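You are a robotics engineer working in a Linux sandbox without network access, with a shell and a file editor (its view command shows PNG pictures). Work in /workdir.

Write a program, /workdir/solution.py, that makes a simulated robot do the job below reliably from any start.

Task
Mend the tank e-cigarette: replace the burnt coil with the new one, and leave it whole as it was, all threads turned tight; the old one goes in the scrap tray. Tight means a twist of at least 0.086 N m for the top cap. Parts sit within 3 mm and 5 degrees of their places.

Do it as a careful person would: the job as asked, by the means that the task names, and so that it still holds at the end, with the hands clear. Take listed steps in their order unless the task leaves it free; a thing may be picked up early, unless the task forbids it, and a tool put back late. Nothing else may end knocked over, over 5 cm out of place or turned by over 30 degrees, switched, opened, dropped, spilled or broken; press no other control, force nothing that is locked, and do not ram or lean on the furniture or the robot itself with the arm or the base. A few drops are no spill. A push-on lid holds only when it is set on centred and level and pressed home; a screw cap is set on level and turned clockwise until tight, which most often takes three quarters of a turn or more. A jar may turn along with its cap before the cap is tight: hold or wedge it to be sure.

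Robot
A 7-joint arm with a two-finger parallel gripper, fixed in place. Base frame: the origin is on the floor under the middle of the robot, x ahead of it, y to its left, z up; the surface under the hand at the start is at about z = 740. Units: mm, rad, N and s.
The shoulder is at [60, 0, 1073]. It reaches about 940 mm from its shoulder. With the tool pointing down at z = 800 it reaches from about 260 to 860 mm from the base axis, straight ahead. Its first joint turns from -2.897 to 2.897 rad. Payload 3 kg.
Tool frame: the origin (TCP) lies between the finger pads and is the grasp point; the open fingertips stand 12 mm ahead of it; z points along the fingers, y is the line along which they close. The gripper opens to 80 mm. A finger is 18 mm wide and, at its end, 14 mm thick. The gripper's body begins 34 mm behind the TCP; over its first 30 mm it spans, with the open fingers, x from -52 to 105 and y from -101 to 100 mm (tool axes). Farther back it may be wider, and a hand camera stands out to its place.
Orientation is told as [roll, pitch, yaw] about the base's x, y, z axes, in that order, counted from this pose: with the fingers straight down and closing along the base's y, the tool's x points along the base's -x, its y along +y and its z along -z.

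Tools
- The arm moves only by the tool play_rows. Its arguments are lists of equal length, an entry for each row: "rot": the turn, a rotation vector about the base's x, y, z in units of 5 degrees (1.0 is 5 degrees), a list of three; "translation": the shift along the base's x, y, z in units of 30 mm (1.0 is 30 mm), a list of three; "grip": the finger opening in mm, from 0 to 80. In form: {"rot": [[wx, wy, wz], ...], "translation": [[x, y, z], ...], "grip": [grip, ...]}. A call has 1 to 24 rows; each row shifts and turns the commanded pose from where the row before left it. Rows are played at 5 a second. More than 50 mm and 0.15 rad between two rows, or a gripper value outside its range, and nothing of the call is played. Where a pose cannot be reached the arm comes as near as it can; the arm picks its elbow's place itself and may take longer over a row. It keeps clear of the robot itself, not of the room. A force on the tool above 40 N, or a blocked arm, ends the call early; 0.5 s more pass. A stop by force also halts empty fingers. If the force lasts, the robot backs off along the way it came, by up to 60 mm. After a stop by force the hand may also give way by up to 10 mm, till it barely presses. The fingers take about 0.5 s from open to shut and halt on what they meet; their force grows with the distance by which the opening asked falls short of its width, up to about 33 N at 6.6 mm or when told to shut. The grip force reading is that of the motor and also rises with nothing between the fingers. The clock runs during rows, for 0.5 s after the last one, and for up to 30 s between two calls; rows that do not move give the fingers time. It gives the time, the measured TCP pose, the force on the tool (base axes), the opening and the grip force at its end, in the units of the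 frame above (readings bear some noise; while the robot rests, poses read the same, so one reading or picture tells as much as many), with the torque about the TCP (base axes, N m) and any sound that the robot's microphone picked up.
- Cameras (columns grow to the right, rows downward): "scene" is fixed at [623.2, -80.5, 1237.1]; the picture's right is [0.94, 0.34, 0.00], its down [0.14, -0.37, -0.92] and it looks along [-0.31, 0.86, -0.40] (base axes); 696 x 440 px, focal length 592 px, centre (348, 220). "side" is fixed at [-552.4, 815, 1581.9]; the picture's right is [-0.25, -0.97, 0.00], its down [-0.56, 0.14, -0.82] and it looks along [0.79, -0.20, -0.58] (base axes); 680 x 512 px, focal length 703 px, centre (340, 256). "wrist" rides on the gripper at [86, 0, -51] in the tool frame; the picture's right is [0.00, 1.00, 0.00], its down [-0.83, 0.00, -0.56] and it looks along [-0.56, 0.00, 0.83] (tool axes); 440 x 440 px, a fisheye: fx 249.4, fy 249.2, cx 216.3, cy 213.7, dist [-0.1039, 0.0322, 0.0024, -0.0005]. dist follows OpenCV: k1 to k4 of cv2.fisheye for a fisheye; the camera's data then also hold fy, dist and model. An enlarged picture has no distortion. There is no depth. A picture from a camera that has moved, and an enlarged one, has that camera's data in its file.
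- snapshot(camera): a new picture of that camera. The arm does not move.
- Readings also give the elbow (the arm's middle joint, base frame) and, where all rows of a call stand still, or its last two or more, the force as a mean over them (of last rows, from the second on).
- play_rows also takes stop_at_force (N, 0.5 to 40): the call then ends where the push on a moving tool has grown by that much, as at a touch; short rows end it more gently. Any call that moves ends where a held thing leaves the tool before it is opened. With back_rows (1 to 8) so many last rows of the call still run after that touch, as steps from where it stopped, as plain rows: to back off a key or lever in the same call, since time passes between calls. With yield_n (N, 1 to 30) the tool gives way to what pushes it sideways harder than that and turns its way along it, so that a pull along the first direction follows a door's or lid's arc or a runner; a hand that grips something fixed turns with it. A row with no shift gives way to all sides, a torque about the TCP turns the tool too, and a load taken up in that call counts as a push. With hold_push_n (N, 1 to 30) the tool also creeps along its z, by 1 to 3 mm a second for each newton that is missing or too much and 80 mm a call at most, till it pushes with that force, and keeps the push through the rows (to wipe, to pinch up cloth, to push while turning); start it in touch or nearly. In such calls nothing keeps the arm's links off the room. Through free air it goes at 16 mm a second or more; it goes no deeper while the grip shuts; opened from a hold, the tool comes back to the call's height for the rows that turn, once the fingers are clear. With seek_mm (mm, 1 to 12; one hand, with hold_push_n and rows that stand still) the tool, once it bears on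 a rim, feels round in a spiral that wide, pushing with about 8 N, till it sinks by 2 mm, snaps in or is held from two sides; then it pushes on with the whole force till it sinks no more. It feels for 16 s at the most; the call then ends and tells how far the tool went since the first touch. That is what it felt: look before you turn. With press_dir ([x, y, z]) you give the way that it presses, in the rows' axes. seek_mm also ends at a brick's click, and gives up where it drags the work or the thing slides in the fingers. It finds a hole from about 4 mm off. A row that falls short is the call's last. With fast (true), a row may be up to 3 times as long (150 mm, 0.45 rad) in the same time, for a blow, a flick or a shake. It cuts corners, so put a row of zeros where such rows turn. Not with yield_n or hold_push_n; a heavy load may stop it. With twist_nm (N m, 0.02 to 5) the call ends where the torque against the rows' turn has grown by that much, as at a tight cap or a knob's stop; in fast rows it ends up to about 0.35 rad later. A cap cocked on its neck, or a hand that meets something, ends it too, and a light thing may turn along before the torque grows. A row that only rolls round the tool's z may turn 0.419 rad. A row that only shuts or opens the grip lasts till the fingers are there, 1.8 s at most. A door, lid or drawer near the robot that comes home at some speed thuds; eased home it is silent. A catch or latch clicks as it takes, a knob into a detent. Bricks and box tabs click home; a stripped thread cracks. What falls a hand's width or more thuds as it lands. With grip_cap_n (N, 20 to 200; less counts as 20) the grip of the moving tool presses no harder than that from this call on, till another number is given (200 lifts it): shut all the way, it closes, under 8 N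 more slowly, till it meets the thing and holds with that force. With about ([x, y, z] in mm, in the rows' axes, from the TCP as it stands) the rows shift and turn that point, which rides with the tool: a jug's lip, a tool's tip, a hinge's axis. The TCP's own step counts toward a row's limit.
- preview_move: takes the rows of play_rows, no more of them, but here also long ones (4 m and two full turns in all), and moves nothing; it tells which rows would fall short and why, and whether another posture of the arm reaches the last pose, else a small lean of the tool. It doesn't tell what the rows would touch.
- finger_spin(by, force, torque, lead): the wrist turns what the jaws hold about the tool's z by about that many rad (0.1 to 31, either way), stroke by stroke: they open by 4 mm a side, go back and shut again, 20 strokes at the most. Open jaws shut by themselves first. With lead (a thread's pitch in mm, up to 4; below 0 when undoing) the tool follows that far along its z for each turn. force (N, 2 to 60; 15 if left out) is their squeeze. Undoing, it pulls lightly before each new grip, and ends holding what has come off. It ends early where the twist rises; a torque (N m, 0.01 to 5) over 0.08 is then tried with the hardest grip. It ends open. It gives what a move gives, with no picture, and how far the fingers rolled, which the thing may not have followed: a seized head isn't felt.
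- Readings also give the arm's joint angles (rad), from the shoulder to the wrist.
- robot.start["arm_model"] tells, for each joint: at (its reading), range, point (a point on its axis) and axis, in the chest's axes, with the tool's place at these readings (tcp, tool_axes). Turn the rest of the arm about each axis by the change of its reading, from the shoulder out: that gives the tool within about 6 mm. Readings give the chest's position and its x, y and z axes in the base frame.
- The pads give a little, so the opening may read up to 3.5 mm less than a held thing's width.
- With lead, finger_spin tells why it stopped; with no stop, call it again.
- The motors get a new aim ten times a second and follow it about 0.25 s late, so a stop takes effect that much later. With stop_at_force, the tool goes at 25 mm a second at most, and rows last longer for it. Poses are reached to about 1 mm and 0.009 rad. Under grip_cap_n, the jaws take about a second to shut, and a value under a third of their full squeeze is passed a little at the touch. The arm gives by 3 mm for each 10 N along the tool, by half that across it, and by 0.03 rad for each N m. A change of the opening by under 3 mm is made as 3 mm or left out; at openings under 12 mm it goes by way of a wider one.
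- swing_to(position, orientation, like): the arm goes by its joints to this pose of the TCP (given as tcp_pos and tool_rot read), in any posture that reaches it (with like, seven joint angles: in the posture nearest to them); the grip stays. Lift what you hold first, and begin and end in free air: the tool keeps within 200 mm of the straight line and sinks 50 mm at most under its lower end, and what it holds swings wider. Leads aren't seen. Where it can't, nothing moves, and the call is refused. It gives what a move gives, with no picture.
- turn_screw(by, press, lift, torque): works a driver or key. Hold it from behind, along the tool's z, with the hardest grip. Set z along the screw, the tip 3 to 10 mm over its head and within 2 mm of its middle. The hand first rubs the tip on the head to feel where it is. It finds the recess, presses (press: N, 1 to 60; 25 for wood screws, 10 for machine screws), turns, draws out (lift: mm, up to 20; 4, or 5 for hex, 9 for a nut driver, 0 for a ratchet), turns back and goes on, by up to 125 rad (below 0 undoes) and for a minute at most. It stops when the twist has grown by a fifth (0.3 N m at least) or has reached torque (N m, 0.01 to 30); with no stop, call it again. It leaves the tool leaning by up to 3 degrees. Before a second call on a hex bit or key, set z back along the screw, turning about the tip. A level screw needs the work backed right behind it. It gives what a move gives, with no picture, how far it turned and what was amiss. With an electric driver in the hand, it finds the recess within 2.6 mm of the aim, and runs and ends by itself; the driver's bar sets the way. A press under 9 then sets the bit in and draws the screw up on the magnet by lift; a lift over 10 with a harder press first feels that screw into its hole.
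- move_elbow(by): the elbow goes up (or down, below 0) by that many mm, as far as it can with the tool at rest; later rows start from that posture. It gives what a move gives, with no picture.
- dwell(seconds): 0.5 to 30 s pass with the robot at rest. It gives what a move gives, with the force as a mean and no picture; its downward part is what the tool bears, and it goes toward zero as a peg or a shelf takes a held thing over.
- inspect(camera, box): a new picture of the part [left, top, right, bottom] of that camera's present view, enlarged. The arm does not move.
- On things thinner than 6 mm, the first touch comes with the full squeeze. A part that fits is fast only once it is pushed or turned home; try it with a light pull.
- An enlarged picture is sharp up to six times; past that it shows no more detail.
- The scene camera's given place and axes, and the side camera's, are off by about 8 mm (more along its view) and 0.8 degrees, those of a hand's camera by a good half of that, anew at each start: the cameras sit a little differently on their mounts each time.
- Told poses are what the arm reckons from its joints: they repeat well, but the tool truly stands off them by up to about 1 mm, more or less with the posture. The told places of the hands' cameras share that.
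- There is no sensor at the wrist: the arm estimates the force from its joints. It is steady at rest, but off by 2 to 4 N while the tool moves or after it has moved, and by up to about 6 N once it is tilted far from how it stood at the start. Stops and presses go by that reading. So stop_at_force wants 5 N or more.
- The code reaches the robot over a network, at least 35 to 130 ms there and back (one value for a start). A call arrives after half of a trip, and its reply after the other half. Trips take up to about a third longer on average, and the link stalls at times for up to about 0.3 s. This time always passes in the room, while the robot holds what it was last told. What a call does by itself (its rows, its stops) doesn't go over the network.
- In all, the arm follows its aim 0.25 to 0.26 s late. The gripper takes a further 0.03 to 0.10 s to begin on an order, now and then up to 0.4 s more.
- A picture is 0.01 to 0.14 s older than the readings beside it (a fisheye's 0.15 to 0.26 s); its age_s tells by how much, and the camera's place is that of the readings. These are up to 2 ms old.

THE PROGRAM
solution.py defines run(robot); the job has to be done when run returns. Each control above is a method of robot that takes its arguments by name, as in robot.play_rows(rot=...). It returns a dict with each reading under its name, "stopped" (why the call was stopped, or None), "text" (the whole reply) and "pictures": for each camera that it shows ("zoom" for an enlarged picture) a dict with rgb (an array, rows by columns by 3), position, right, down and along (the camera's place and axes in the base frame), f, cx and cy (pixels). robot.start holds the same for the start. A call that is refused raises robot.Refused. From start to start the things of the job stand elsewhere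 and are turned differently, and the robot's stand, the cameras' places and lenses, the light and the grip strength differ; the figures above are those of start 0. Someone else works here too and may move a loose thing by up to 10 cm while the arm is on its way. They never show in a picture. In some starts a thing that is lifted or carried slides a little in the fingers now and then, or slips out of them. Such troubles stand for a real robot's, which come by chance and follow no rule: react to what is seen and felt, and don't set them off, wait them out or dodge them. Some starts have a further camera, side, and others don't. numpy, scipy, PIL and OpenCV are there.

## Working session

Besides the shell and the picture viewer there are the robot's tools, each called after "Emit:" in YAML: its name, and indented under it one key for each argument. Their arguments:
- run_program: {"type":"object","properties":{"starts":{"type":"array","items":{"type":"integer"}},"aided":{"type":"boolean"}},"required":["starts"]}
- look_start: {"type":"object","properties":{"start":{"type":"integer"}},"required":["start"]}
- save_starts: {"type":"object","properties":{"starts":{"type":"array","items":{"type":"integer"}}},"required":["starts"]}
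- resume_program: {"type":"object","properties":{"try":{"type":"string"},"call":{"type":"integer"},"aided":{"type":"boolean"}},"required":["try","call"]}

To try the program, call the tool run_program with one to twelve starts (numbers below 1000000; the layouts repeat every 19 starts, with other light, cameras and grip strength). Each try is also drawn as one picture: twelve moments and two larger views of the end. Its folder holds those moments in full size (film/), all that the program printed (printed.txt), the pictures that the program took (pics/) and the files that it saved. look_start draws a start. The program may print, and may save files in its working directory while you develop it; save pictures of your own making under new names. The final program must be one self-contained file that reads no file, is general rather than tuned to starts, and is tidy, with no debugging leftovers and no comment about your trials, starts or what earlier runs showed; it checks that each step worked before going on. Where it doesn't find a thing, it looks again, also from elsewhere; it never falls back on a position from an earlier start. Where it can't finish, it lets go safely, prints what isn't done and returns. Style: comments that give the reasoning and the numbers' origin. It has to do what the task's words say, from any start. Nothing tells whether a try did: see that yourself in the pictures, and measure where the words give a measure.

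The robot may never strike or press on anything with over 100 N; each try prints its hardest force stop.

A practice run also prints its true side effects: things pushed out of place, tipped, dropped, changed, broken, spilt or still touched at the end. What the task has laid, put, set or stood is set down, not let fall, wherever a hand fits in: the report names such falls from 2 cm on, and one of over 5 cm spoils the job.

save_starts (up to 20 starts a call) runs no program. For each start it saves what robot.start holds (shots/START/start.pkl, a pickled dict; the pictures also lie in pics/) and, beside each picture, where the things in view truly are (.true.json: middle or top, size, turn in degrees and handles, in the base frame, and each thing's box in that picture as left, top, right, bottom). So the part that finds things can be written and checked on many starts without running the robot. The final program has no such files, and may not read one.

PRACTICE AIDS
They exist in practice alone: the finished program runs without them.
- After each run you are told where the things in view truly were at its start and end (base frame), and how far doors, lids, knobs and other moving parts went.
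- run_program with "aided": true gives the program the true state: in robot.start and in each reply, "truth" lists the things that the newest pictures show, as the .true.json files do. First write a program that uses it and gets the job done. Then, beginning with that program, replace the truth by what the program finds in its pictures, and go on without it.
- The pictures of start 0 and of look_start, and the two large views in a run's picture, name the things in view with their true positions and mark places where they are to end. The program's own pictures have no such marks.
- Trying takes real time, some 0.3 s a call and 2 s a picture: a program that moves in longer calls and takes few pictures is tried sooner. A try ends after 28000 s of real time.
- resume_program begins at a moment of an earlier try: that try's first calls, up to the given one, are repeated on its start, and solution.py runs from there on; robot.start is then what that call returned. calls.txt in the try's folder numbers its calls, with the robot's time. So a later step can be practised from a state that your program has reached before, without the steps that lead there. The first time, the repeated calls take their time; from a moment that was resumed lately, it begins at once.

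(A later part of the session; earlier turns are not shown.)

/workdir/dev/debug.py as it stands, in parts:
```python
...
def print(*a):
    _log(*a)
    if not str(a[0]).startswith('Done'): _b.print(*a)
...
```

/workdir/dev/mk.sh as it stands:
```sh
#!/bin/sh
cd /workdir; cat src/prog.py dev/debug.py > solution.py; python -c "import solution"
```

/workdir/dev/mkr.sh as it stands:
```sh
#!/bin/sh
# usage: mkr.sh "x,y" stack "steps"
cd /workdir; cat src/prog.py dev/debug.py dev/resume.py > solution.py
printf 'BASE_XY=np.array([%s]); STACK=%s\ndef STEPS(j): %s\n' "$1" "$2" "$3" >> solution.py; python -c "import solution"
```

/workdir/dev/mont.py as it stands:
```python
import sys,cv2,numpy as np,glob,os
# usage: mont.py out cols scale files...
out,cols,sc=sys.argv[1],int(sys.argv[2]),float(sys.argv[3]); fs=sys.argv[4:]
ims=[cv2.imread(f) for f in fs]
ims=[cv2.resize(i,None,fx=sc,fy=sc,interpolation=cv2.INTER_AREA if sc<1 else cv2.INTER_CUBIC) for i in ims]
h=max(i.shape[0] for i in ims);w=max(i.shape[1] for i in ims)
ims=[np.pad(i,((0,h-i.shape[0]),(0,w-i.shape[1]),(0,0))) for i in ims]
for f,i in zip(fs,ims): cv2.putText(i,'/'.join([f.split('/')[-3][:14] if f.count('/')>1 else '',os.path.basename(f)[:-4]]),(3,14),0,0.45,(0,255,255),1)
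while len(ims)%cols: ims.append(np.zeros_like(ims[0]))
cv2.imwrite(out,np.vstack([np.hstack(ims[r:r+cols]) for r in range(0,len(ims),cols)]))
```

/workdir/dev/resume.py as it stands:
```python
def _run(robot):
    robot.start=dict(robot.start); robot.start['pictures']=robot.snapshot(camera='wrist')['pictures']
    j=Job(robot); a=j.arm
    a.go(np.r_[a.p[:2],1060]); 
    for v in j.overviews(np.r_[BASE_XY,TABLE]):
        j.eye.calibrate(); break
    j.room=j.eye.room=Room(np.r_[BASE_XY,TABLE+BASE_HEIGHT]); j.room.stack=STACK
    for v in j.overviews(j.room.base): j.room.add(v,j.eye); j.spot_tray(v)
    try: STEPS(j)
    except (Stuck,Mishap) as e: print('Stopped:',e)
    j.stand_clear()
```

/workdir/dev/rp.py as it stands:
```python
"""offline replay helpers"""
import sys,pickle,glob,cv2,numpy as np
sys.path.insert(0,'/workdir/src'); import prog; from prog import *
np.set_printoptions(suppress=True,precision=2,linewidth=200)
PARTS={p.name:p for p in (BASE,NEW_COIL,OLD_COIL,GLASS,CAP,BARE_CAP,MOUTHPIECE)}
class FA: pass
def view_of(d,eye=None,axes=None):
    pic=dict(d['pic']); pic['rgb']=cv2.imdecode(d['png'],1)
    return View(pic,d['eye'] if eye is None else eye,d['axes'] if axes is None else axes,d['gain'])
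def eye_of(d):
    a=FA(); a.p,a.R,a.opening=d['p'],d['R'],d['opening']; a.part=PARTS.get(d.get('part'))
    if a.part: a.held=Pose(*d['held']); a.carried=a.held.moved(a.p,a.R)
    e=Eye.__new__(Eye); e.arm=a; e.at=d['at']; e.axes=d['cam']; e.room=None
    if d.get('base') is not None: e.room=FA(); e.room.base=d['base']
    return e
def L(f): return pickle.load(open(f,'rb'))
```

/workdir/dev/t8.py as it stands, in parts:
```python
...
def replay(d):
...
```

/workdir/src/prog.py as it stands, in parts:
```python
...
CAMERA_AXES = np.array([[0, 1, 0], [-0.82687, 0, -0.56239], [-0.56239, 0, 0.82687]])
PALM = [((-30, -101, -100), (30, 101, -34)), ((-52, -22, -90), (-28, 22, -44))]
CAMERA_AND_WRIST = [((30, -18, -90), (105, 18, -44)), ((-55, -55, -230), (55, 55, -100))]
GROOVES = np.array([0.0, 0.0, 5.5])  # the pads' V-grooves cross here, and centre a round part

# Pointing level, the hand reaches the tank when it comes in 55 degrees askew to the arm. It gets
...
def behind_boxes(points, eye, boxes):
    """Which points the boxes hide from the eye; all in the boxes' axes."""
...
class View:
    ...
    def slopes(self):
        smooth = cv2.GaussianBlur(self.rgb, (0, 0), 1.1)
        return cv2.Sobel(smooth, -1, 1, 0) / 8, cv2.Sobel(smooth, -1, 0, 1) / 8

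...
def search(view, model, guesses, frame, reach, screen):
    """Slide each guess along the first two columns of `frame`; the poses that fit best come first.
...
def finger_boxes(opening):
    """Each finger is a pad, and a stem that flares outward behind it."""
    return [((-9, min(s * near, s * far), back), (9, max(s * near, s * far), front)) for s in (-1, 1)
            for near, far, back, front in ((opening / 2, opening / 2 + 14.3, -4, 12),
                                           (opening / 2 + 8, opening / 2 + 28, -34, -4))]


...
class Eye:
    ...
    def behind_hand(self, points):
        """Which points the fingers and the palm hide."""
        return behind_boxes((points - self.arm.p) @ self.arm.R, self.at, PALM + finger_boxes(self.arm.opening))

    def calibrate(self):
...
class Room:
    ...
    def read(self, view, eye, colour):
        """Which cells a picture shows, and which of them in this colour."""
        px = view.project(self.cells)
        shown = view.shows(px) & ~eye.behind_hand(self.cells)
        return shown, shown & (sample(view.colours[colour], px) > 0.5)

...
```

Emit:
run_program:
  starts: [20,22,24,29,513,501,519,527]
  aided: true

```text
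start 20: the program ran to its end; ended at 381 s after 192 calls; force stops 0; side effects: none; picture: runs/037_start20/film.png
truly, at the start (base frame, mm): tank glass middle [389.0, 530.0, 846.0], turned -45.0 degrees; new coil middle [460.0, 517.0, 747.0], turned -146.0 degrees; top cap middle [389.0, 530.0, 855.0], turned -45.0 degrees; mouthpiece middle [389.0, 530.0, 877.0], turned -45.0 degrees; scrap tray top [315.0, 464.0, 744.0], turned -97.0 degrees
truly, at the end (base frame, mm): tank glass middle [389.0, 530.0, 846.0], turned -42.0 degrees; new coil middle [389.0, 531.0, 844.0], turned -64.0 degrees; top cap middle [389.0, 531.0, 855.0], turned -154.0 degrees; mouthpiece middle [389.0, 531.0, 877.0], turned -154.0 degrees; burnt coil middle [317.0, 465.0, 754.0], turned -42.0 degrees; scrap tray top [315.0, 464.0, 744.0], turned -97.0 degrees; returned e-cigarette middle [382.0, 537.0, 793.0], turned -44.0 degrees; scrap tray middle [315.0, 464.0, 751.0], turned -97.0 degrees; tank leaflet middle [628.0, 597.0, 873.0], turned -30.0 degrees; coil block middle [502.0, 403.0, 748.0], turned -45.0 degrees

start 22: the program ran to its end; ended at 421 s after 222 calls; force stops 0; side effects: none; picture: runs/037_start22/film.png
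truly, at the start (base frame, mm): tank glass middle [460.0, 601.0, 846.0], turned -45.0 degrees; new coil middle [364.0, 612.0, 747.0], turned 73.0 degrees; top cap middle [460.0, 601.0, 855.0], turned -45.0 degrees; mouthpiece middle [460.0, 601.0, 877.0], turned -45.0 degrees; scrap tray top [304.0, 757.0, 744.0], turned -45.0 degrees
truly, at the end (base frame, mm): tank glass middle [459.0, 601.0, 846.0], turned -44.0 degrees; new coil middle [459.0, 601.0, 844.0], turned -68.0 degrees; top cap middle [459.0, 601.0, 855.0], turned 100.0 degrees; mouthpiece middle [459.0, 601.0, 877.0], turned 100.0 degrees; burnt coil middle [296.0, 747.0, 751.0], turned 155.0 degrees; scrap tray top [304.0, 756.0, 744.0], turned -45.0 degrees; returned e-cigarette middle [453.0, 608.0, 793.0], turned -45.0 degrees; coil block middle [573.0, 474.0, 748.0], turned -45.0 degrees; tank leaflet middle [671.0, 774.0, 873.0], turned -55.0 degrees; scrap tray middle [304.0, 756.0, 751.0], turned -45.0 degrees
While trying to take off the burnt coil: the burnt coil slipped.

start 24: the program ran to its end; ended at 385 s after 176 calls; force stops 0; side effects: none; picture: runs/037_start24/film.png
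truly, at the start (base frame, mm): tank glass middle [600.0, 100.0, 846.0], turned -90.0 degrees; new coil middle [625.0, -17.0, 747.0], turned 51.0 degrees; top cap middle [600.0, 100.0, 855.0], turned -90.0 degrees; mouthpiece middle [600.0, 100.0, 877.0], turned -90.0 degrees; scrap tray top [686.0, 149.0, 744.0], turned -85.0 degrees; returned e-cigarette middle [600.0, 109.0, 793.0], turned -90.0 degrees
truly, at the end (base frame, mm): tank glass middle [600.0, 100.0, 846.0], turned 73.0 degrees; new coil middle [600.0, 100.0, 845.0], turned -112.0 degrees; top cap middle [600.0, 100.0, 855.0], turned 79.0 degrees; mouthpiece middle [600.0, 100.0, 877.0], turned 79.0 degrees; burnt coil middle [685.0, 150.0, 754.0], turned -110.0 degrees; scrap tray top [686.0, 149.0, 744.0], turned -85.0 degrees; returned e-cigarette middle [600.0, 109.0, 793.0], turned -89.0 degrees; scrap tray middle [686.0, 149.0, 751.0], turned -85.0 degrees; coil block middle [590.0, -70.0, 748.0], turned -90.0 degrees; tank leaflet middle [884.0, 138.0, 873.0], turned -87.0 degrees

start 29: the program ran to its end; ended at 361 s after 176 calls; force stops 0; side effects: none; picture: runs/037_start29/film.png
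truly, at the start (base frame, mm): tank glass middle [600.0, 100.0, 846.0], turned -90.0 degrees; new coil middle [479.0, -54.0, 747.0], turned 172.0 degrees; top cap middle [600.0, 100.0, 855.0], turned -90.0 degrees; mouthpiece middle [600.0, 100.0, 877.0], turned -90.0 degrees; scrap tray top [600.0, 320.0, 744.0], turned -90.0 degrees; returned e-cigarette middle [600.0, 109.0, 793.0], turned -90.0 degrees; coil block middle [590.0, -70.0, 748.0], turned -90.0 degrees; tank leaflet middle [847.0, 181.0, 873.0], turned -73.0 degrees; scrap tray middle [600.0, 320.0, 751.0], turned -90.0 degrees
truly, at the end (base frame, mm): tank glass middle [600.0, 100.0, 846.0], turned -58.0 degrees; new coil middle [600.0, 100.0, 844.0], turned -114.0 degrees; top cap middle [600.0, 100.0, 855.0], turned 70.0 degrees; mouthpiece middle [600.0, 100.0, 877.0], turned 70.0 degrees; burnt coil middle [600.0, 320.0, 754.0], turned -69.0 degrees; scrap tray top [600.0, 320.0, 744.0], turned -90.0 degrees; returned e-cigarette middle [600.0, 109.0, 793.0], turned -89.0 degrees; tank leaflet middle [847.0, 181.0, 873.0], turned -73.0 degrees; coil block middle [590.0, -70.0, 748.0], turned -90.0 degrees; scrap tray middle [600.0, 320.0, 751.0], turned -90.0 degrees

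start 513: the program ran to its end; ended at 463 s after 231 calls; force stops 0; side effects: none; picture: runs/037_start513/film.png
truly, at the start (base frame, mm): tank glass middle [424.0, 566.0, 846.0], turned -45.0 degrees; new coil middle [555.0, 520.0, 747.0], turned -102.0 degrees; top cap middle [424.0, 566.0, 855.0], turned -45.0 degrees; mouthpiece middle [424.0, 566.0, 877.0], turned -45.0 degrees; scrap tray top [269.0, 721.0, 744.0], turned -45.0 degrees; coil block middle [537.0, 438.0, 748.0], turned -45.0 degrees; returned e-cigarette middle [418.0, 572.0, 793.0], turned -45.0 degrees
truly, at the end (base frame, mm): tank glass middle [424.0, 566.0, 846.0], turned -34.0 degrees; new coil middle [424.0, 566.0, 844.0], turned 68.0 degrees; top cap middle [424.0, 566.0, 855.0], turned 117.0 degrees; mouthpiece middle [424.0, 566.0, 877.0], turned 117.0 degrees; burnt coil middle [269.0, 722.0, 754.0], turned -28.0 degrees; scrap tray top [269.0, 722.0, 744.0], turned -45.0 degrees; returned e-cigarette middle [418.0, 572.0, 793.0], turned -44.0 degrees; coil block middle [537.0, 438.0, 748.0], turned -45.0 degrees; scrap tray middle [269.0, 722.0, 751.0], turned -45.0 degrees; tank leaflet middle [575.0, 848.0, 873.0], turned -42.0 degrees
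While trying to put the new coil on: the base can't be made out under the new coil.
While trying to put the new coil on: the new coil isn't where it was.

start 501: the program ran to its end; ended at 420 s after 202 calls; force stops 0; side effects: none; picture: runs/037_start501/film.png
truly, at the start (base frame, mm): tank glass middle [354.0, 566.0, 846.0], turned -45.0 degrees; new coil middle [393.0, 628.0, 747.0], turned 132.0 degrees; top cap middle [354.0, 566.0, 855.0], turned -45.0 degrees; mouthpiece middle [354.0, 566.0, 877.0], turned -45.0 degrees; scrap tray top [198.0, 721.0, 744.0], turned -45.0 degrees
truly, at the end (base frame, mm): tank glass middle [353.0, 566.0, 846.0], turned -13.0 degrees; new coil middle [354.0, 566.0, 844.0], turned -60.0 degrees; top cap middle [354.0, 566.0, 855.0], turned 105.0 degrees; mouthpiece middle [354.0, 566.0, 877.0], turned 105.0 degrees; burnt coil middle [198.0, 722.0, 754.0], turned -29.0 degrees; scrap tray top [198.0, 722.0, 744.0], turned -45.0 degrees; returned e-cigarette middle [347.0, 572.0, 793.0], turned -44.0 degrees; coil block middle [467.0, 438.0, 748.0], turned -45.0 degrees; scrap tray middle [198.0, 722.0, 751.0], turned -45.0 degrees; tank leaflet middle [653.0, 684.0, 873.0], turned -52.0 degrees

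start 519: the program ran to its end; ended at 360 s after 170 calls; force stops 0; side effects: none; picture: runs/037_start519/film.png
truly, at the start (base frame, mm): tank glass middle [354.0, 636.0, 846.0], turned -45.0 degrees; new coil middle [377.0, 453.0, 747.0], turned -31.0 degrees; top cap middle [354.0, 636.0, 855.0], turned -45.0 degrees; mouthpiece middle [354.0, 636.0, 877.0], turned -45.0 degrees; scrap tray top [198.0, 792.0, 744.0], turned -45.0 degrees; coil block middle [467.0, 509.0, 748.0], turned -45.0 degrees
truly, at the end (base frame, mm): tank glass middle [353.0, 636.0, 846.0], turned -63.0 degrees; new coil middle [353.0, 637.0, 844.0], turned -57.0 degrees; top cap middle [353.0, 637.0, 855.0], turned 117.0 degrees; mouthpiece middle [353.0, 637.0, 877.0], turned 117.0 degrees; burnt coil middle [194.0, 778.0, 754.0], turned -29.0 degrees; scrap tray top [198.0, 792.0, 744.0], turned -45.0 degrees; returned e-cigarette middle [347.0, 643.0, 793.0], turned -45.0 degrees; coil block middle [467.0, 509.0, 748.0], turned -45.0 degrees; tank leaflet middle [599.0, 786.0, 873.0], turned -33.0 degrees; scrap tray middle [198.0, 792.0, 751.0], turned -45.0 degrees

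start 527: the program ran to its end; ended at 388 s after 208 calls; force stops 0; side effects: none; picture: runs/037_start527/film.png
truly, at the start (base frame, mm): tank glass middle [460.0, 601.0, 846.0], turned -45.0 degrees; new coil middle [369.0, 748.0, 747.0], turned 146.0 degrees; top cap middle [460.0, 601.0, 855.0], turned -45.0 degrees; mouthpiece middle [460.0, 601.0, 877.0], turned -45.0 degrees; scrap tray top [372.0, 559.0, 744.0], turned 46.0 degrees
truly, at the end (base frame, mm): tank glass middle [460.0, 601.0, 846.0], turned -48.0 degrees; new coil middle [460.0, 601.0, 844.0], turned -66.0 degrees; top cap middle [460.0, 601.0, 855.0], turned 100.0 degrees; mouthpiece middle [460.0, 601.0, 877.0], turned 100.0 degrees; burnt coil middle [374.0, 561.0, 754.0], turned -40.0 degrees; scrap tray top [372.0, 558.0, 744.0], turned 46.0 degrees; returned e-cigarette middle [453.0, 608.0, 793.0], turned -44.0 degrees; scrap tray middle [372.0, 558.0, 751.0], turned 46.0 degrees; coil block middle [573.0, 474.0, 748.0], turned -45.0 degrees; tank leaflet middle [713.0, 747.0, 873.0], turned -49.0 degrees
```

```bash
cd /workdir; grep -n -B6 -A3 "While" runs/037_start513/log.txt | cut -c1-200; echo; grep -n -B8 -A30 "While" runs/037_start22/log.txt | cut -c1-190
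```

```text
109-   fit031 new coil   n=3 reach=4 foot [556.92 529.85 760.37] axis [-0.211 -0.976 -0.053] edges 0.89 colour 0.82  (10.5 px/mm, 0.2s)
110-      held [-16.17   0.12   7.08] [ 0.999 -0.002  0.05 ]
111-107 t=211 play_r n=24  p=[453.6, 549.0, 886.9] q7=0.99 o=13.3 F=[-1.4, -1.5, -0.7] 
112-108 t=214 play_r n=9  p=[425.7, 558.3, 886.3] q7=0.45 o=13.3 F=[-0.5, -3.3, -2.3] 
113-109 t=214 play_r n=2  p=[426.5, 558.4, 886.8] q7=0.45 o=13.3 F=[-0.6, -3.7, -2.6] 
114-   fit032 base       n=1 reach=5 foot [424.14 565.38 825.74] axis [-0.003 -0.001  1.   ] edges 0.69 colour 0.00  (7.0 px/mm, 0.1s)
115:While trying to put the new coil on: the base can't be made out under the new coil.
116-   fit033 new coil   n=3 reach=4 foot [423.57 565.72 871.04] axis [-0.001 -0.     1.   ] edges 0.84 colour 0.55  (10.4 px/mm, 0.3s)
117-      held [-16.13   0.09   7.11] [ 0.999 -0.001  0.049]
118-112 t=221 play_r n=24  p=[363.4, 594.2, 887.3] q7=0.33 o=13.3 F=[-0.5, 1.6, 1.2] 
--
130-123 t=238 play_r n=8  p=[422.2, 566.5, 885.1] q7=-0.40 o=44.1 F=[-0.3, 1.8, -0.8] 
131-   fit036 new coil   n=4 reach=5 foot [422.84 563.84 836.15] axis [ 0.007 -0.004  1.   ] edges 0.24 colour 0.00  (9.9 px/mm, 0.4s)
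132-125 t=241 play_r n=7  p=[336.4, 613.5, 890.6] q7=0.16 o=60.3 F=[-1.5, 1.9, -0.7] 
133-   fit037 new coil   n=38 reach=14 foot [332.13 623.1  747.32] axis [ 0.357 -0.932 -0.057] edges 0.78 colour 1.00  (6.4 px/mm, 1.3s)
134-129 t=246 play_r n=13  p=[336.1, 613.1, 792.9] q7=0.91 o=36.2 F=[0.0, 0.8, -0.5] 
135-   fit038 new coil   n=5 reach=10 foot [335.54 615.84 747.59] axis [ 0.63  -0.775 -0.054] edges 0.09 colour 0.00  (9.0 px/mm, 0.4s)
136:While trying to put the new coil on: the new coil isn't where it was.
137-131 t=248 play_r n=3  p=[336.2, 612.9, 792.9] q7=0.91 o=50.2 F=[-0.1, 0.7, -0.5] 
138-132 t=250 play_r n=3  p=[335.8, 613.1, 837.8] q7=0.90 o=50.2 F=[-1.1, 0.8, 0.8] 
139-133 t=252 play_r n=9  p=[335.9, 612.6, 1060.4] q7=0.84 o=50.2 F=[-1.5, 1.0, -1.2] 

80- 77 t=160 play_r n=9  p=[459.5, 601.8, 864.6] q7=-0.80 o=12.0 F=[0.5, -1.7, -0.1] 
81- 78 t=163 play_r n=9  p=[459.6, 602.0, 865.2] q7=0.11 o=12.0 F=[-0.1, 0.3, -1.1] 
82- 79 t=164 play_r n=2  p=[459.6, 601.9, 865.1] q7=0.12 o=12.0 F=[0.0, 0.5, -1.1] 
83-   fit024 base       n=12 reach=2 foot [459.77 600.45 825.32] axis [-0.002 -0.004  1.   ] edges 0.89 colour 1.00  (9.1 px/mm, 0.4s)
84- 81 t=165 play_r n=2  p=[459.2, 601.7, 872.2] q7=0.11 o=11.7 F=[0.7, 1.1, -1.4] 
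85-   fit025 burnt coil n=3 reach=4 foot [459.03 601.4  849.68] axis [-0.013 -0.013  1.   ] edges 0.86 colour 1.00  (9.4 px/mm, 0.2s)
86-      held [ 0.25  0.04 22.52] [ 0.022  0.    -1.   ]
87- 83 t=167 play_r n=11  p=[356.5, 704.7, 872.0] q7=0.11 o=0.0 F=[-0.2, 0.3, -1.2] heard: thud stopped in row 7: the held thing left the tool; the commanded pose is now the measured one
88:While trying to take off the burnt coil: the burnt coil slipped.
89- 84 t=168 play_r n=3  p=[356.1, 705.0, 872.4] q7=0.12 o=14.0 F=[0.7, -0.6, -1.6] 
90- 85 t=170 play_r n=3  p=[356.4, 704.7, 917.1] q7=0.11 o=14.0 F=[1.7, 1.2, -1.4] 
91- 86 t=172 play_r n=9  p=[459.4, 601.3, 885.8] q7=0.11 o=43.9 F=[0.0, 0.3, -0.4] 
92-   fit026 burnt coil n=4 reach=5 foot [458.69 599.12 835.51] axis [ 0.002 -0.012  1.   ] edges 0.25 colour 0.00  (9.7 px/mm, 0.4s)
93- 88 t=175 play_r n=8  p=[460.1, 601.1, 884.6] q7=-0.45 o=43.9 F=[0.9, 0.4, 0.3] 
94-   fit027 burnt coil n=4 reach=5 foot [459.48 598.53 835.78] axis [-0.004 -0.017  1.   ] edges 0.25 colour 0.00  (9.6 px/mm, 0.4s)
95- 90 t=177 play_r n=7  p=[459.5, 600.8, 1060.4] q7=-0.49 o=43.9 F=[1.1, -0.7, -0.6] 
96- 91 t=179 play_r n=6  p=[399.6, 509.2, 1059.5] q7=0.05 o=43.9 F=[0.1, 0.3, -0.5] 
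97-   fit028 burnt coil n=38 reach=12 foot [386.55 694.62 747.72] axis [-0.034  0.998 -0.061] edges 0.77 colour 1.00  (3.1 px/mm, 1.2s)
98- 94 t=184 play_r n=15  p=[386.1, 705.3, 889.9] q7=0.12 o=60.0 F=[1.7, 1.2, -2.1] 
99-   fit029 burnt coil n=38 reach=14 foot [385.69 692.47 747.1 ] axis [-0.034  0.998 -0.06 ] edges 0.82 colour 1.00  (7.0 px/mm, 1.2s)
100- 96 t=188 play_r n=7  p=[305.3, 756.0, 889.9] q7=0.10 o=60.0 F=[-0.1, -1.0, -1.5] 
101- 98 t=190 play_r n=7  p=[385.9, 703.0, 890.4] q7=0.12 o=60.0 F=[0.7, 0.4, 1.0] 
102-   fit030 burnt coil n=38 reach=14 foot [385.83 692.77 747.37] axis [-0.035  0.998 -0.057] edges 0.81 colour 1.00  (7.0 px/mm, 1.2s)
103-100 t=193 play_r n=4  p=[385.8, 703.1, 890.4] q7=0.12 o=60.0 F=[0.7, 0.4, 0.9] 
104-   fit031 burnt coil n=38 reach=14 foot [385.83 692.81 747.19] axis [-0.033  0.998 -0.059] edges 0.80 colour 1.00  (6.9 px/mm, 1.2s)
105-104 t=200 play_r n=24  p=[384.7, 709.1, 793.4] q7=2.08 o=31.1 F=[1.1, -0.4, -0.3] 
106-105 t=201 play_r n=1  p=[384.7, 708.7, 792.3] q7=2.08 o=31.1 F=[1.2, -0.1, -0.5] 
107-   fit032 burnt coil n=5 reach=10 foot [385.38 691.12 747.61] axis [-0.035  0.997 -0.064] edges 0.87 colour 1.00  (8.6 px/mm, 0.5s)
108-107 t=202 play_r n=2  p=[385.1, 707.5, 792.7] q7=2.08 o=31.1 F=[-0.3, -0.3, -0.4] 
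109-108 t=204 play_r n=8 {'stop_at_force': 9} p=[385.0, 707.8, 754.7] q7=2.07 o=31.1 F=[0.2, 0.4, 0.8] 
110-   fit033 burnt coil n=5 reach=4 foot [385.13 691.89 748.69] axis [-0.037  0.997 -0.062] edges 0.86 colour 1.00  (10.9 px/mm, 0.3s)
111-110 t=206 play_r n=3 {'grip_cap_n': 33} p=[385.1, 707.8, 754.6] q7=2.07 o=11.7 F=[0.1, 0.3, 0.3] 
112-111 t=207 play_r n=2  p=[384.8, 707.9, 766.6] q7=2.07 o=11.7 F=[1.1, 1.0, -0.5] 
113-112 t=214 play_r n=24  p=[303.8, 755.4, 870.2] q7=-0.17 o=11.7 F=[0.7, 0.7, -1.0] 
114-113 t=215 play_r n=2  p=[303.9, 754.6, 869.7] q7=-0.17 o=11.7 F=[0.6, 1.0, -0.3] 
115-   fit034 burnt coil n=3 reach=4 foot [309.21 771.61 862.22] axis [-0.299 -0.954 -0.   ] edges 0.78 colour 1.00  (9.9 px/mm, 0.2s)
116-      held [-18.23   0.22   6.4 ] [ 0.998 -0.012  0.06 ]
117-116 t=217 play_r n=6  p=[300.2, 742.1, 788.7] q7=-0.21 o=11.7 F=[1.4, -1.7, -0.6] 
118-   fit035 burnt coil n=3 reach=4 foot [305.56 759.33 781.02] axis [-0.295 -0.956  0.002] edges 0.83 colour 1.00  (10.0 px/mm, 0.2s)
```

```bash
cd /workdir; d=runs/037_start513; python dev/mont.py /tmp/m.png 3 0.8 $d/fit032.jpg $d/fit033.jpg $(ls $d/fit*.jpg | sed -n '47,50p'); grep " base " $d/log.txt | cut -c1-150; cat dev/t9.py
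```

```text
   fit017 base       n=12 reach=2 foot [423.59 565.69 825.77] axis [-0.    -0.002  1.   ] edges 0.96 colour 1.00  (9.2 px/mm, 0.3s)
   fit024 base       n=12 reach=2 foot [423.31 565.86 825.9 ] axis [ 0.002 -0.002  1.   ] edges 0.90 colour 1.00  (9.3 px/mm, 0.4s)
   fit032 base       n=1 reach=5 foot [424.14 565.38 825.74] axis [-0.003 -0.001  1.   ] edges 0.69 colour 0.00  (7.0 px/mm, 0.1s)
While trying to put the new coil on: the base can't be made out under the new coil.
   fit049 base       n=1 reach=5 foot [424.1  565.56 825.84] axis [-0.004 -0.001  1.   ] edges 0.71 colour 0.00  (7.1 px/mm, 0.1s)
   fit056 base       n=1 reach=5 foot [423.23 566.29 825.7 ] axis [-0.001 -0.006  1.   ] edges 0.72 colour 1.00  (8.9 px/mm, 0.1s)
"""true/false fit statistics"""
import sys; sys.path.insert(0,'dev'); from rp import *
NAME={'glass':'tank glass'}
rows={}
for run in sys.argv[1:]:
  for f in sorted(glob.glob(run+'/fit*.pkl')):
    d=L(f); part=PARTS.get(d['name'])
    if part is None or part is BASE: continue
    t=d['truth'].get(NAME.get(part.name,part.name))
    mid=Pose(*d['fit']).at(17.2 if part is CAP else part.length/2)
    good=t is not None and np.linalg.norm(mid-np.array(t['centre']))<5
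    rows.setdefault((part.name,good),[]).append((d['edges'],d['colour'],f[5:].replace('_start','s').replace('/fit',':')[:-4]))
for (n,g),r in sorted(rows.items()):
    print(n,g,len(r))
    if g:
        print('   low sum:',' '.join('%.2f/%.2f(%s)'%x for x in sorted(r,key=lambda x:x[0]+.3*x[1])[:5]))
        print('   low col:',' '.join('%.2f/%.2f(%s)'%x for x in sorted(r,key=lambda x:x[1])[:4]))
    else:
        print('   high sum:',' '.join('%.2f/%.2f(%s)'%x for x in sorted(r,key=lambda x:-x[0]-.3*x[1])[:7]))
```

View /tmp/m.png

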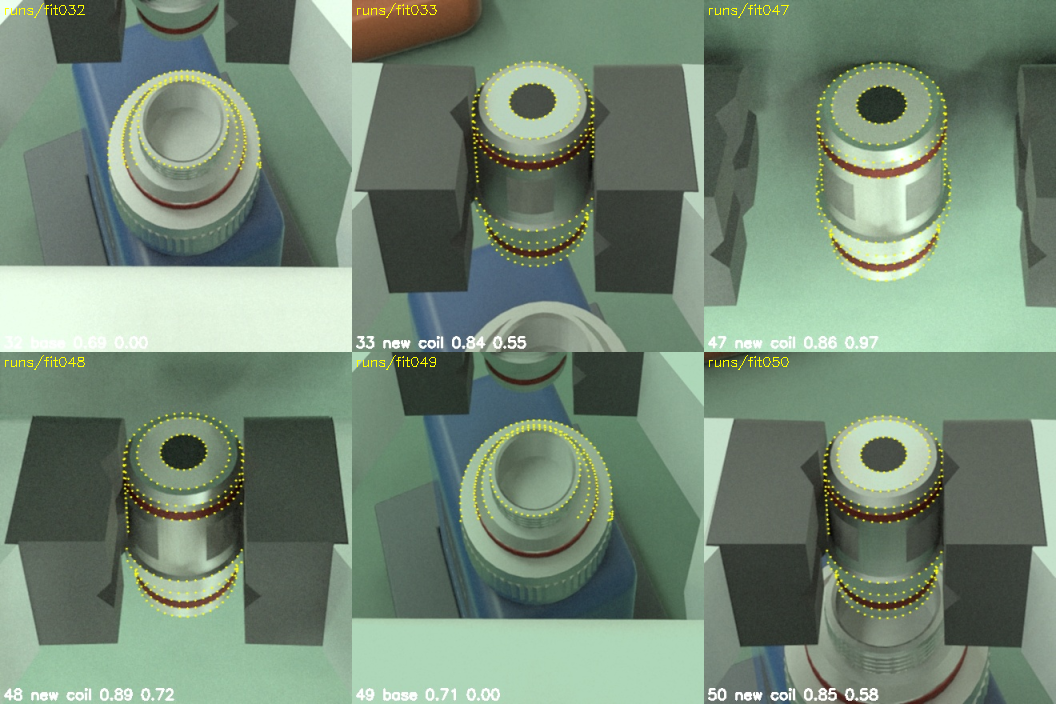

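```bash
cd /workdir; python - <<'E'
import sys; sys.path.insert(0,'dev')
from rp import *
import re
for run in sorted(glob.glob('runs/037_start*')):
    for l in open(run+'/log.txt'):
        m=re.search(r'fit(\d+) base\s+n=1 .*edges (\S+) colour (\S+)',l)
        if not m: continue
        d=L(run+'/fit%s.pkl'%m.group(1))
        if abs(d['R'][2,2])>0.5: continue
        v=view_of(d); g=np.abs(v.slopes[1]).sum(2); prof=np.percentile(g,25,axis=1); row=int(prof[200:].argmax()+200)
        ray=np.array([0,(row-v.centre[1])/v.focal[1],1])@v.axes@d['R']
        at=d['at']; print(run[5:],m.groups(),'row',row,'prof %.1f'%prof[row],'cam',at.round(1),'z at x=30: %.1f, x at z=-34: %.1f'%(at[2]+ray[2]/ray[0]*(30-at[0]),at[0]+ray[0]/ray[2]*(-34-at[2])))
E
```

```text
037_start20 ('039', '0.76', '0.85') row 435 prof 44.7 cam [ 82.3   0.8 -47. ] z at x=30: -37.2, x at z=-34: 12.7
037_start22 ('045', '0.75', '0.81') row 409 prof 108.5 cam [ 85.6   0.7 -47.9] z at x=30: -37.1, x at z=-34: 13.8
037_start24 ('032', '0.80', '0.91') row 247 prof 0.8 cam [ 84.1   2.3 -45.2] z at x=30: -29.3, x at z=-34: 46.0
037_start29 ('032', '0.76', '0.99') row 353 prof 38.2 cam [ 86.6   2.4 -55.6] z at x=30: -39.0, x at z=-34: 12.9
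037_start501 ('046', '0.79', '0.87') row 209 prof 0.5 cam [ 78.1   1.  -41.9] z at x=30: -26.2, x at z=-34: 53.9
037_start513 ('032', '0.69', '0.00') row 332 prof 81.9 cam [ 84.8   4.1 -57. ] z at x=30: -39.4, x at z=-34: 13.4
037_start513 ('049', '0.71', '0.00') row 333 prof 70.5 cam [ 84.8   4.1 -57. ] z at x=30: -39.4, x at z=-34: 13.3
037_start519 ('033', '0.73', '0.00') row 321 prof 68.5 cam [ 84.2   3.1 -55.3] z at x=30: -39.0, x at z=-34: 13.4
037_start527 ('037', '0.79', '0.91') row 426 prof 148.8 cam [ 84.5  -0.6 -46.7] z at x=30: -36.9, x at z=-34: 13.5
```

```bash
cd /workdir; python - <<'E'
s=open('src/prog.py').read()
def rep(a,b,n=1):
    global s
    assert s.count(a)==n,(s.count(a),a)
    s=s.replace(a,b)
rep('''PALM = [((-30, -101, -100), (30, 101, -34)), ((-52, -22, -90), (-28, 22, -44))]
CAMERA_AND_WRIST = [((30, -18, -90), (105, 18, -44)), ((-55, -55, -230), (55, 55, -100))]
''','''PALM = [((-30, -101, -100), (30, 101, -34)), ((-52, -22, -90), (-28, 22, -44))]
PALM_IN_SIGHT = [((-17, -101, -100), (17, 101, -34))]  # the camera sees past its rounded edge
CAMERA_AND_WRIST = [((30, -18, -90), (105, 18, -44)), ((-55, -55, -230), (55, 55, -100))]
''')
rep('''        return behind_boxes((points - self.arm.p) @ self.arm.R, self.at, PALM + finger_boxes(self.arm.opening))
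''','''        boxes = PALM_IN_SIGHT + finger_boxes(self.arm.opening)
        return behind_boxes((points - self.arm.p) @ self.arm.R, self.at, boxes)
''')
open('src/prog.py','w').write(s)
E
cat dev/t8.py | head -40; dev/mk.sh
```

```text
"""replay logged fits; print those whose outcome changes"""
import sys,time; sys.path.insert(0,'dev'); from rp import *
def replay(d):
    v=view_of(d); e=eye_of(d); part=PARTS.get(d['name'])
    if part is None: return None
    inhand=d['slack'][0]==2
    def screen(points):
        h=e.behind_hand(points)
        if not inhand:
            if e.arm.part: h|=e.arm.part.hides(e.arm.carried,points,v.eye)
            if e.room and part is not BASE: h|=BASE.hides(Pose(e.room.base),points,v.eye)
        return h
    return best_fit(v,part,[Pose(*g) for g in d['guesses']],d['frame'],d['reach'],d['slack'],screen)
if __name__=='__main__':
  for f in sys.argv[1:]:
    d=L(f); fit=replay(d)
    if fit is None: continue
    dd=np.linalg.norm(fit.pose.foot-d['fit'][0])
    if max(fit.edges,d['edges'])>.33 and (abs(fit.edges-d['edges'])>.06 or dd>.4): print(f[5:],d['name'],len(d['guesses']),'%.2f/%.2f -> %.2f/%.2f moved %.1f'%(d['edges'],d['colour'],fit.edges,fit.colour,dd),fit.pose.foot)
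```

```bash
cd /workdir; python dev/t8.py runs/037_start513/fit03[2-3].pkl runs/037_start513/fit049.pkl runs/037_start519/fit033.pkl runs/037_start29/fit032.pkl; python dev/t9.py runs/037_start* | cut -c1-260; python - <<'E'
import glob,re
r=[]
for f in glob.glob('/workdir/runs/03[137]_start*/log.txt'):
    for l in open(f):
        m=re.search(r'fit(\d+) base\s+n=(\d+) .*edges (\S+) colour (\S+)',l)
        if m: r.append((float(m.group(3)),float(m.group(4)),m.group(2),f.split('/')[-2],m.group(1)))
print(sorted(r)[:6]); print(sorted(r,key=lambda x:x[1])[:8])
E
dev/mkr.sh "600,100" "OLD_COIL.top" "j.room.stack=OLD_COIL.top; j.arm.slipped.add(CAP); j.find(NEW_COIL); j.take_off(CAP,j.park); j.take_off(GLASS,j.park); j.scrap_old_coil(); j.put_on(NEW_COIL); j.put_on(GLASS); j.close_tank()"; sed -n 38,46p runs/033_start24/calls.txt
```

```text
burnt coil False 2
   high sum: 0.25/0.00(037s22:027) 0.25/0.00(037s22:026)
burnt coil True 54
   low sum: 0.77/1.00(037s22:028) 0.78/1.00(037s22:034) 0.78/1.00(037s513:022) 0.78/1.00(037s22:022) 0.78/1.00(037s527:022)
   low col: 0.80/1.00(037s22:031) 0.81/1.00(037s22:030) 0.82/1.00(037s22:029) 0.86/1.00(037s22:033)
glass True 112
   low sum: 0.68/1.00(037s20:048) 0.70/1.00(037s20:017) 0.73/1.00(037s513:010) 0.74/1.00(037s20:016) 0.76/1.00(037s501:019)
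   low col: 0.93/1.00(037s22:050) 0.81/1.00(037s24:018) 0.80/1.00(037s20:012) 0.74/1.00(037s20:016)
mouthpiece True 8
   low sum: 0.81/1.00(037s519:050) 0.83/1.00(037s513:066) 0.86/0.92(037s22:062) 0.86/0.94(037s20:056) 0.86/1.00(037s29:049)
   low col: 0.86/0.92(037s22:062) 0.86/0.94(037s20:056) 0.88/0.98(037s24:049) 0.89/0.99(037s527:054)
new coil False 15
   high sum: 0.40/0.00(037s501:012) 0.37/0.00(037s20:005) 0.35/0.00(037s501:010) 0.34/0.00(037s501:009) 0.33/0.00(037s519:004) 0.33/0.00(037s501:011) 0.32/0.00(037s501:006)
new coil True 97
   low sum: 0.55/0.83(037s519:005) 0.53/0.95(037s513:039) 0.62/0.88(037s527:004) 0.60/0.96(037s513:004) 0.62/0.98(037s501:013)
   low col: 0.84/0.42(037s527:038) 0.84/0.46(037s519:034) 0.85/0.48(037s29:033) 0.80/0.52(037s20:040)
top cap True 112
   low sum: 0.69/0.99(037s519:043) 0.70/0.98(037s513:059) 0.76/0.84(037s519:014) 0.74/0.97(037s20:049) 0.77/0.86(037s513:013)
   low col: 0.84/0.77(037s22:057) 0.81/0.80(037s513:061) 0.83/0.80(037s22:058) 0.80/0.84(037s519:045)
[(0.68, 0.99, '1', '033_start30', '032'), (0.69, 0.0, '1', '037_start513', '032'), (0.71, 0.0, '1', '037_start513', '049'), (0.72, 0.96, '1', '033_start34', '034'), (0.72, 1.0, '1', '037_start513', '056'), (0.72, 1.0, '1', '037_start519', '040')]
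[(0.69, 0.0, '1', '037_start513', '032'), (0.71, 0.0, '1', '037_start513', '049'), (0.84, 0.0, '10', '031_start35', '009'), (0.73, 0.0, '1', '037_start519', '033'), (0.81, 0.0, '10', '031_start14', '009'), (0.83, 0.01, '10', '031_start13', '009'), (0.9, 0.04, '10', '031_start26', '017'), (0.78, 0.42, '1', '031_start14', '033')]
38 116.2 s play_rows
39 117.7 s play_rows
40 118.9 s play_rows
41 121.4 s play_rows
42 121.5 s inspect
43 123.3 s play_rows
44 123.5 s inspect
45 125.3 s play_rows
46 125.5 s inspect
```

```bash
cd /workdir; python - <<'E'
import sys; sys.path.insert(0,'dev')
from t8 import *
for f in ['037_start513/fit032','037_start513/fit049','037_start519/fit033','037_start29/fit032']:
    d=L('runs/'+f+'.pkl'); fit=replay(d); print(f,d['edges'],d['colour'],'->',fit.edges,fit.colour,fit.pose.foot-d['fit'][0])
E
```

```text
037_start513/fit032 0.6911764705882353 0.0 -> 0.7237237237237237 0.9518155 [-0.02  0.   -0.02]
037_start513/fit049 0.7061611374407583 0.0 -> 0.7559523809523809 0.87325454 [-0.05  0.05 -0.08]
037_start519/fit033 0.729064039408867 0.0 -> 0.7507507507507507 0.7698744 [ 0.03 -0.05  0.1 ]
037_start29/fit032 0.7615658362989324 0.99103016 -> 0.7601156069364162 0.9835835 [-0.03  0.02  0.  ]
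```

Emit:
resume_program:
  try: "033_start24"
  call: 40
  aided: true

```text
start 24: the program ran to its end; ended at 995 s after 431 calls; force stops 0; side effects: none; picture: runs/038_start24/film.png
truly, at the start (base frame, mm): tank glass middle [600.0, 100.0, 846.0], turned -90.0 degrees; new coil middle [625.0, -17.0, 747.0], turned 51.0 degrees; top cap middle [600.0, 100.0, 855.0], turned -90.0 degrees; mouthpiece middle [600.0, 100.0, 877.0], turned -90.0 degrees; scrap tray top [686.0, 149.0, 744.0], turned -85.0 degrees; returned e-cigarette middle [600.0, 109.0, 793.0], turned -90.0 degrees
truly, at the end (base frame, mm): tank glass middle [601.0, 100.0, 846.0], turned 69.0 degrees; new coil middle [600.0, 100.0, 844.0], turned -111.0 degrees; top cap middle [600.0, 100.0, 855.0], turned 128.0 degrees; mouthpiece middle [600.0, 100.0, 877.0], turned -49.0 degrees; burnt coil middle [685.0, 149.0, 754.0], turned -157.0 degrees; scrap tray top [686.0, 149.0, 744.0], turned -85.0 degrees; returned e-cigarette middle [600.0, 109.0, 793.0], turned -89.0 degrees; scrap tray middle [686.0, 149.0, 751.0], turned -85.0 degrees; coil block middle [590.0, -70.0, 748.0], turned -90.0 degrees; tank leaflet middle [884.0, 138.0, 873.0], turned -87.0 degrees
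While trying to put the glass on: the arm was stopped on its way.
While trying to put the top cap on: the bare top cap slipped.
```

```bash
cd /workdir; f=runs/038_start24/log.txt; grep -n -B14 -A12 "While trying to put the glass" $f | cut -c1-290; echo ...; grep -n -B12 -A10 "While trying to put the top" $f | cut -c1-230; grep -c fit $f; grep "fit" $f | awk '{print $2,$3}' | sed 's/n=.*//' | uniq -c | tr '\n' ';' | tr -s ' ' | cut -c1-1200
```

```text
146-   fit056 base       n=1 reach=5 foot [599.88  99.5  825.01] axis [0.008 0.002 1.   ] edges 0.85 colour 1.00  (10.2 px/mm, 0.1s)
147-157 t=362 play_r n=2  p=[599.6, 99.4, 867.6] q7=-0.04 o=11.8 F=[0.3, -1.8, 1.0] 
148-   fit057 new coil   n=3 reach=4 foot [599.56  99.44 844.54] axis [-0.003  0.     1.   ] edges 0.89 colour 0.80  (9.5 px/mm, 0.3s)
149-      held [ 0.27  0.05 23.06] [-0.007  0.001 -1.   ]
150-159 t=366 play_r n=16 {'stop_at_force': 15} p=[601.2, 99.2, 857.1] q7=-0.04 o=11.8 F=[-0.5, -2.3, 11.6] heard: snap
151-160 t=368 play_r n=3  p=[601.0, 99.3, 857.2] q7=-0.04 o=25.9 F=[1.6, -1.2, 0.3] 
152-161 t=369 play_r n=2  p=[599.6, 99.2, 876.9] q7=-0.04 o=25.9 F=[0.5, -2.2, -0.1] 
153-162 t=370 play_r n=4  p=[598.8, 98.5, 885.2] q7=-0.04 o=43.8 F=[0.2, -1.2, 0.6] 
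154-   fit058 new coil   n=4 reach=5 foot [599.9   99.58 833.96] axis [0.004 0.004 1.   ] edges 0.93 colour 1.00  (9.4 px/mm, 0.4s)
155-164 t=374 play_r n=13  p=[356.8, -66.6, 889.7] q7=0.14 o=59.8 F=[1.2, -2.1, 0.4] 
156-   fit059 glass      n=19 reach=14 foot [356.66 -77.98 754.03] axis [-0.074  0.997  0.008] edges 0.85 colour 0.00  (6.2 px/mm, 0.6s)
157-166 t=378 play_r n=13  p=[356.5, -65.9, 889.8] q7=-0.93 o=59.8 F=[-0.5, -1.2, -0.1] 
158-   fit060 glass      n=19 reach=14 foot [357.58 -78.67 751.66] axis [-0.079  0.997  0.025] edges 0.84 colour 0.97  (6.3 px/mm, 0.5s)
159-171 t=386 play_r n=24  p=[354.3, -64.5, 809.8] q7=-3.07 o=39.7 F=[1.6, -3.1, 0.0] stops so far: 1 stopped in row 23: the arm was blocked (arm near the robot's body); the commanded pose is now the measured one
160:While trying to put the glass on: the arm was stopped on its way.
161-172 t=387 play_r n=3  p=[354.4, -64.3, 809.7] q7=-3.07 o=53.8 F=[2.3, -2.9, -0.1] stops so far: 1
162-173 t=389 play_r n=3  p=[354.5, -65.1, 854.8] q7=-2.92 o=53.8 F=[0.2, -1.7, -1.2] stops so far: 1
163-174 t=391 play_r n=8  p=[354.4, -63.9, 1060.0] q7=-2.96 o=53.8 F=[-0.4, -1.1, 0.2] stops so far: 1
164-175 t=397 play_r n=24  p=[489.1, 77.3, 1060.2] q7=-0.01 o=53.8 F=[-0.3, -1.5, -0.3] stops so far: 1
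165-176 t=398 play_r n=1  p=[489.2, 77.5, 1060.1] q7=-0.02 o=53.8 F=[-0.1, -1.4, 0.2] stops so far: 1
166-   fit061 glass      n=19 reach=14 foot [613.31 141.03 752.76] axis [-0.345  0.938 -0.002] edges 0.36 colour 0.00  (3.4 px/mm, 0.6s)
167-   fit062 glass      n=19 reach=14 foot [801.7    7.91 752.91] axis [-0.975  0.22  -0.012] edges 0.17 colour 0.58  (2.5 px/mm, 0.6s)
168-180 t=402 play_r n=6  p=[594.7, 229.5, 1059.2] q7=0.25 o=53.8 F=[1.2, -2.0, 0.7] stops so far: 1
169-182 t=404 play_r n=8  p=[640.6, -26.9, 1060.4] q7=-0.24 o=53.8 F=[1.0, -0.1, 0.2] stops so far: 1
170-   fit063 glass      n=19 reach=14 foot [654.36 140.3  756.65] axis [-0.077  0.997  0.003] edges 0.35 colour 0.00  (2.9 px/mm, 0.5s)
171-185 t=408 play_r n=11  p=[264.0, 37.8, 1060.0] q7=-0.07 o=53.8 F=[2.6, -1.7, 0.3] stops so far: 1
172-   fit064 glass      n=19 reach=14 foot [569.86 -69.22 752.52] axis [-0.012  1.     0.011] edges 0.51 colour 0.33  (2.5 px/mm, 0.6s)
...
232-   fit081 top cap    n=74 reach=14 foot [526.51 -20.69 752.65] axis [0.642 0.767 0.002] edges 0.53 colour 0.00  (4.8 px/mm, 3.0s)
233-   fit082 bare top cap n=74 reach=14 foot [526.36 -20.71 752.78] axis [0.643 0.766 0.003] edges 0.70 colour 1.00  (5.8 px/mm, 2.5s)
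234-257 t=522 play_r n=13  p=[544.8, 0.6, 798.3] q7=-1.15 o=39.0 F=[-0.4, -1.0, 0.2] stops so far: 1
235-   fit083 bare top cap n=5 reach=10 foot [527.38 -20.43 753.07] axis [ 0.644  0.765 -0.002] edges 0.78 colour 1.00  (6.9 px/mm, 0.5s)
236-259 t=524 play_r n=2  p=[545.2, 1.2, 798.2] q7=-1.15 o=39.0 F=[-0.5, -1.1, 0.5] stops so far: 1
237-260 t=526 play_r n=8 {'stop_at_force': 9} p=[545.9, 0.9, 759.9] q7=-1.20 o=39.0 F=[0.2, -1.3, 1.8] stops so far: 1
238-   fit084 bare top cap n=5 reach=4 foot [527.64 -20.51 753.19] axis [ 0.644  0.765 -0.006] edges 0.86 colour 1.00  (8.6 px/mm, 0.4s)
239-262 t=528 play_r n=3 {'grip_cap_n': 33} p=[545.9, 0.9, 759.9] q7=-1.20 o=25.0 F=[0.1, -1.1, 1.8] stops so far: 1
240-263 t=529 play_r n=2  p=[544.5, 1.0, 772.1] q7=-1.18 o=25.0 F=[1.5, -0.7, 0.3] stops so far: 1
241-   fit085 bare top cap n=3 reach=4 foot [526.13 -20.59 765.14] axis [ 0.647  0.763 -0.004] edges 0.93 colour 0.80  (8.2 px/mm, 0.2s)
242-      held [28.36  0.12  6.9 ] [-1.    -0.002  0.006]
243-266 t=532 play_r n=11  p=[452.0, 71.2, 789.8] q7=-0.41 o=0.0 F=[-0.6, -2.2, 2.2] stops so far: 1 stopped in row 9: the held thing left the tool; the commanded pose is now the measured one
244:While trying to put the top cap on: the bare top cap slipped.
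245-267 t=534 play_r n=3  p=[451.8, 71.2, 789.8] q7=-0.42 o=14.1 F=[-0.4, -2.2, 1.8] stops so far: 1
246-268 t=535 play_r n=3  p=[452.1, 70.8, 834.8] q7=-0.17 o=14.1 F=[0.6, -0.8, -0.7] stops so far: 1
247-269 t=537 play_r n=9  p=[452.0, 71.0, 1059.8] q7=0.27 o=14.1 F=[0.8, -2.4, -0.4] stops so far: 1
248-270 t=538 play_r n=2  p=[490.2, 79.0, 1059.9] q7=0.22 o=14.1 F=[-0.7, -2.2, 1.1] stops so far: 1
249-   fit086 top cap    n=74 reach=24 foot [667.15 117.31 753.39] axis [ 0.94  -0.292  0.178] edges 0.27 colour 0.80  (3.3 px/mm, 3.3s)
250-   fit087 bare top cap n=74 reach=24 foot [692.57 113.68 757.22] axis [ 0.084 -0.996 -0.011] edges 0.31 colour 0.97  (3.2 px/mm, 2.4s)
251-   fit088 top cap    n=74 reach=24 foot [667.42 188.77 756.78] axis [ 0.284 -0.959  0.008] edges 0.24 colour 1.00  (3.1 px/mm, 3.1s)
252-   fit089 bare top cap n=74 reach=24 foot [657.6  179.22 753.08] axis [-0.216  0.958  0.187] edges 0.22 colour 1.00  (3.2 px/mm, 2.4s)
253-   fit090 top cap    n=74 reach=24 foot [679.94 159.66 753.23] axis [0.57  0.8   0.185] edges 0.25 colour 0.96  (3.1 px/mm, 3.4s)
254-   fit091 bare top cap n=74 reach=24 foot [742.79 199.   757.12] axis [-0.977 -0.214 -0.008] edges 0.22 colour 1.00  (2.8 px/mm, 2.4s)
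138
 2 fingers ; 4 new coil; 1 top cap; 1 bare top; 1 top cap; 1 bare top; 1 top cap; 1 bare top; 1 top cap; 1 bare top; 1 top cap; 1 bare top; 1 top cap; 1 bare top; 1 top cap; 1 bare top; 15 glass ; 4 burnt coil; 1 base ; 3 burnt coil; 4 new coil; 1 base ; 4 new coil; 1 base ; 2 new coil; 1 base ; 2 new coil; 19 glass ; 1 base ; 2 glass ; 1 top cap; 4 bare top; 1 top cap; 1 bare top; 1 top cap; 1 bare top; 1 top cap; 1 bare top; 1 top cap; 1 bare top; 1 top cap; 1 bare top; 1 top cap; 5 bare top; 1 top cap; 4 bare top; 1 glass ; 1 bare top; 1 top cap; 3 bare top; 1 top cap; 3 bare top; 1 glass ; 2 bare top; 1 glass ; 1 bare top; 1 top cap; 1 bare top; 12 mouthpiece ; 1 bare top; 2 mouthpiece ;
```

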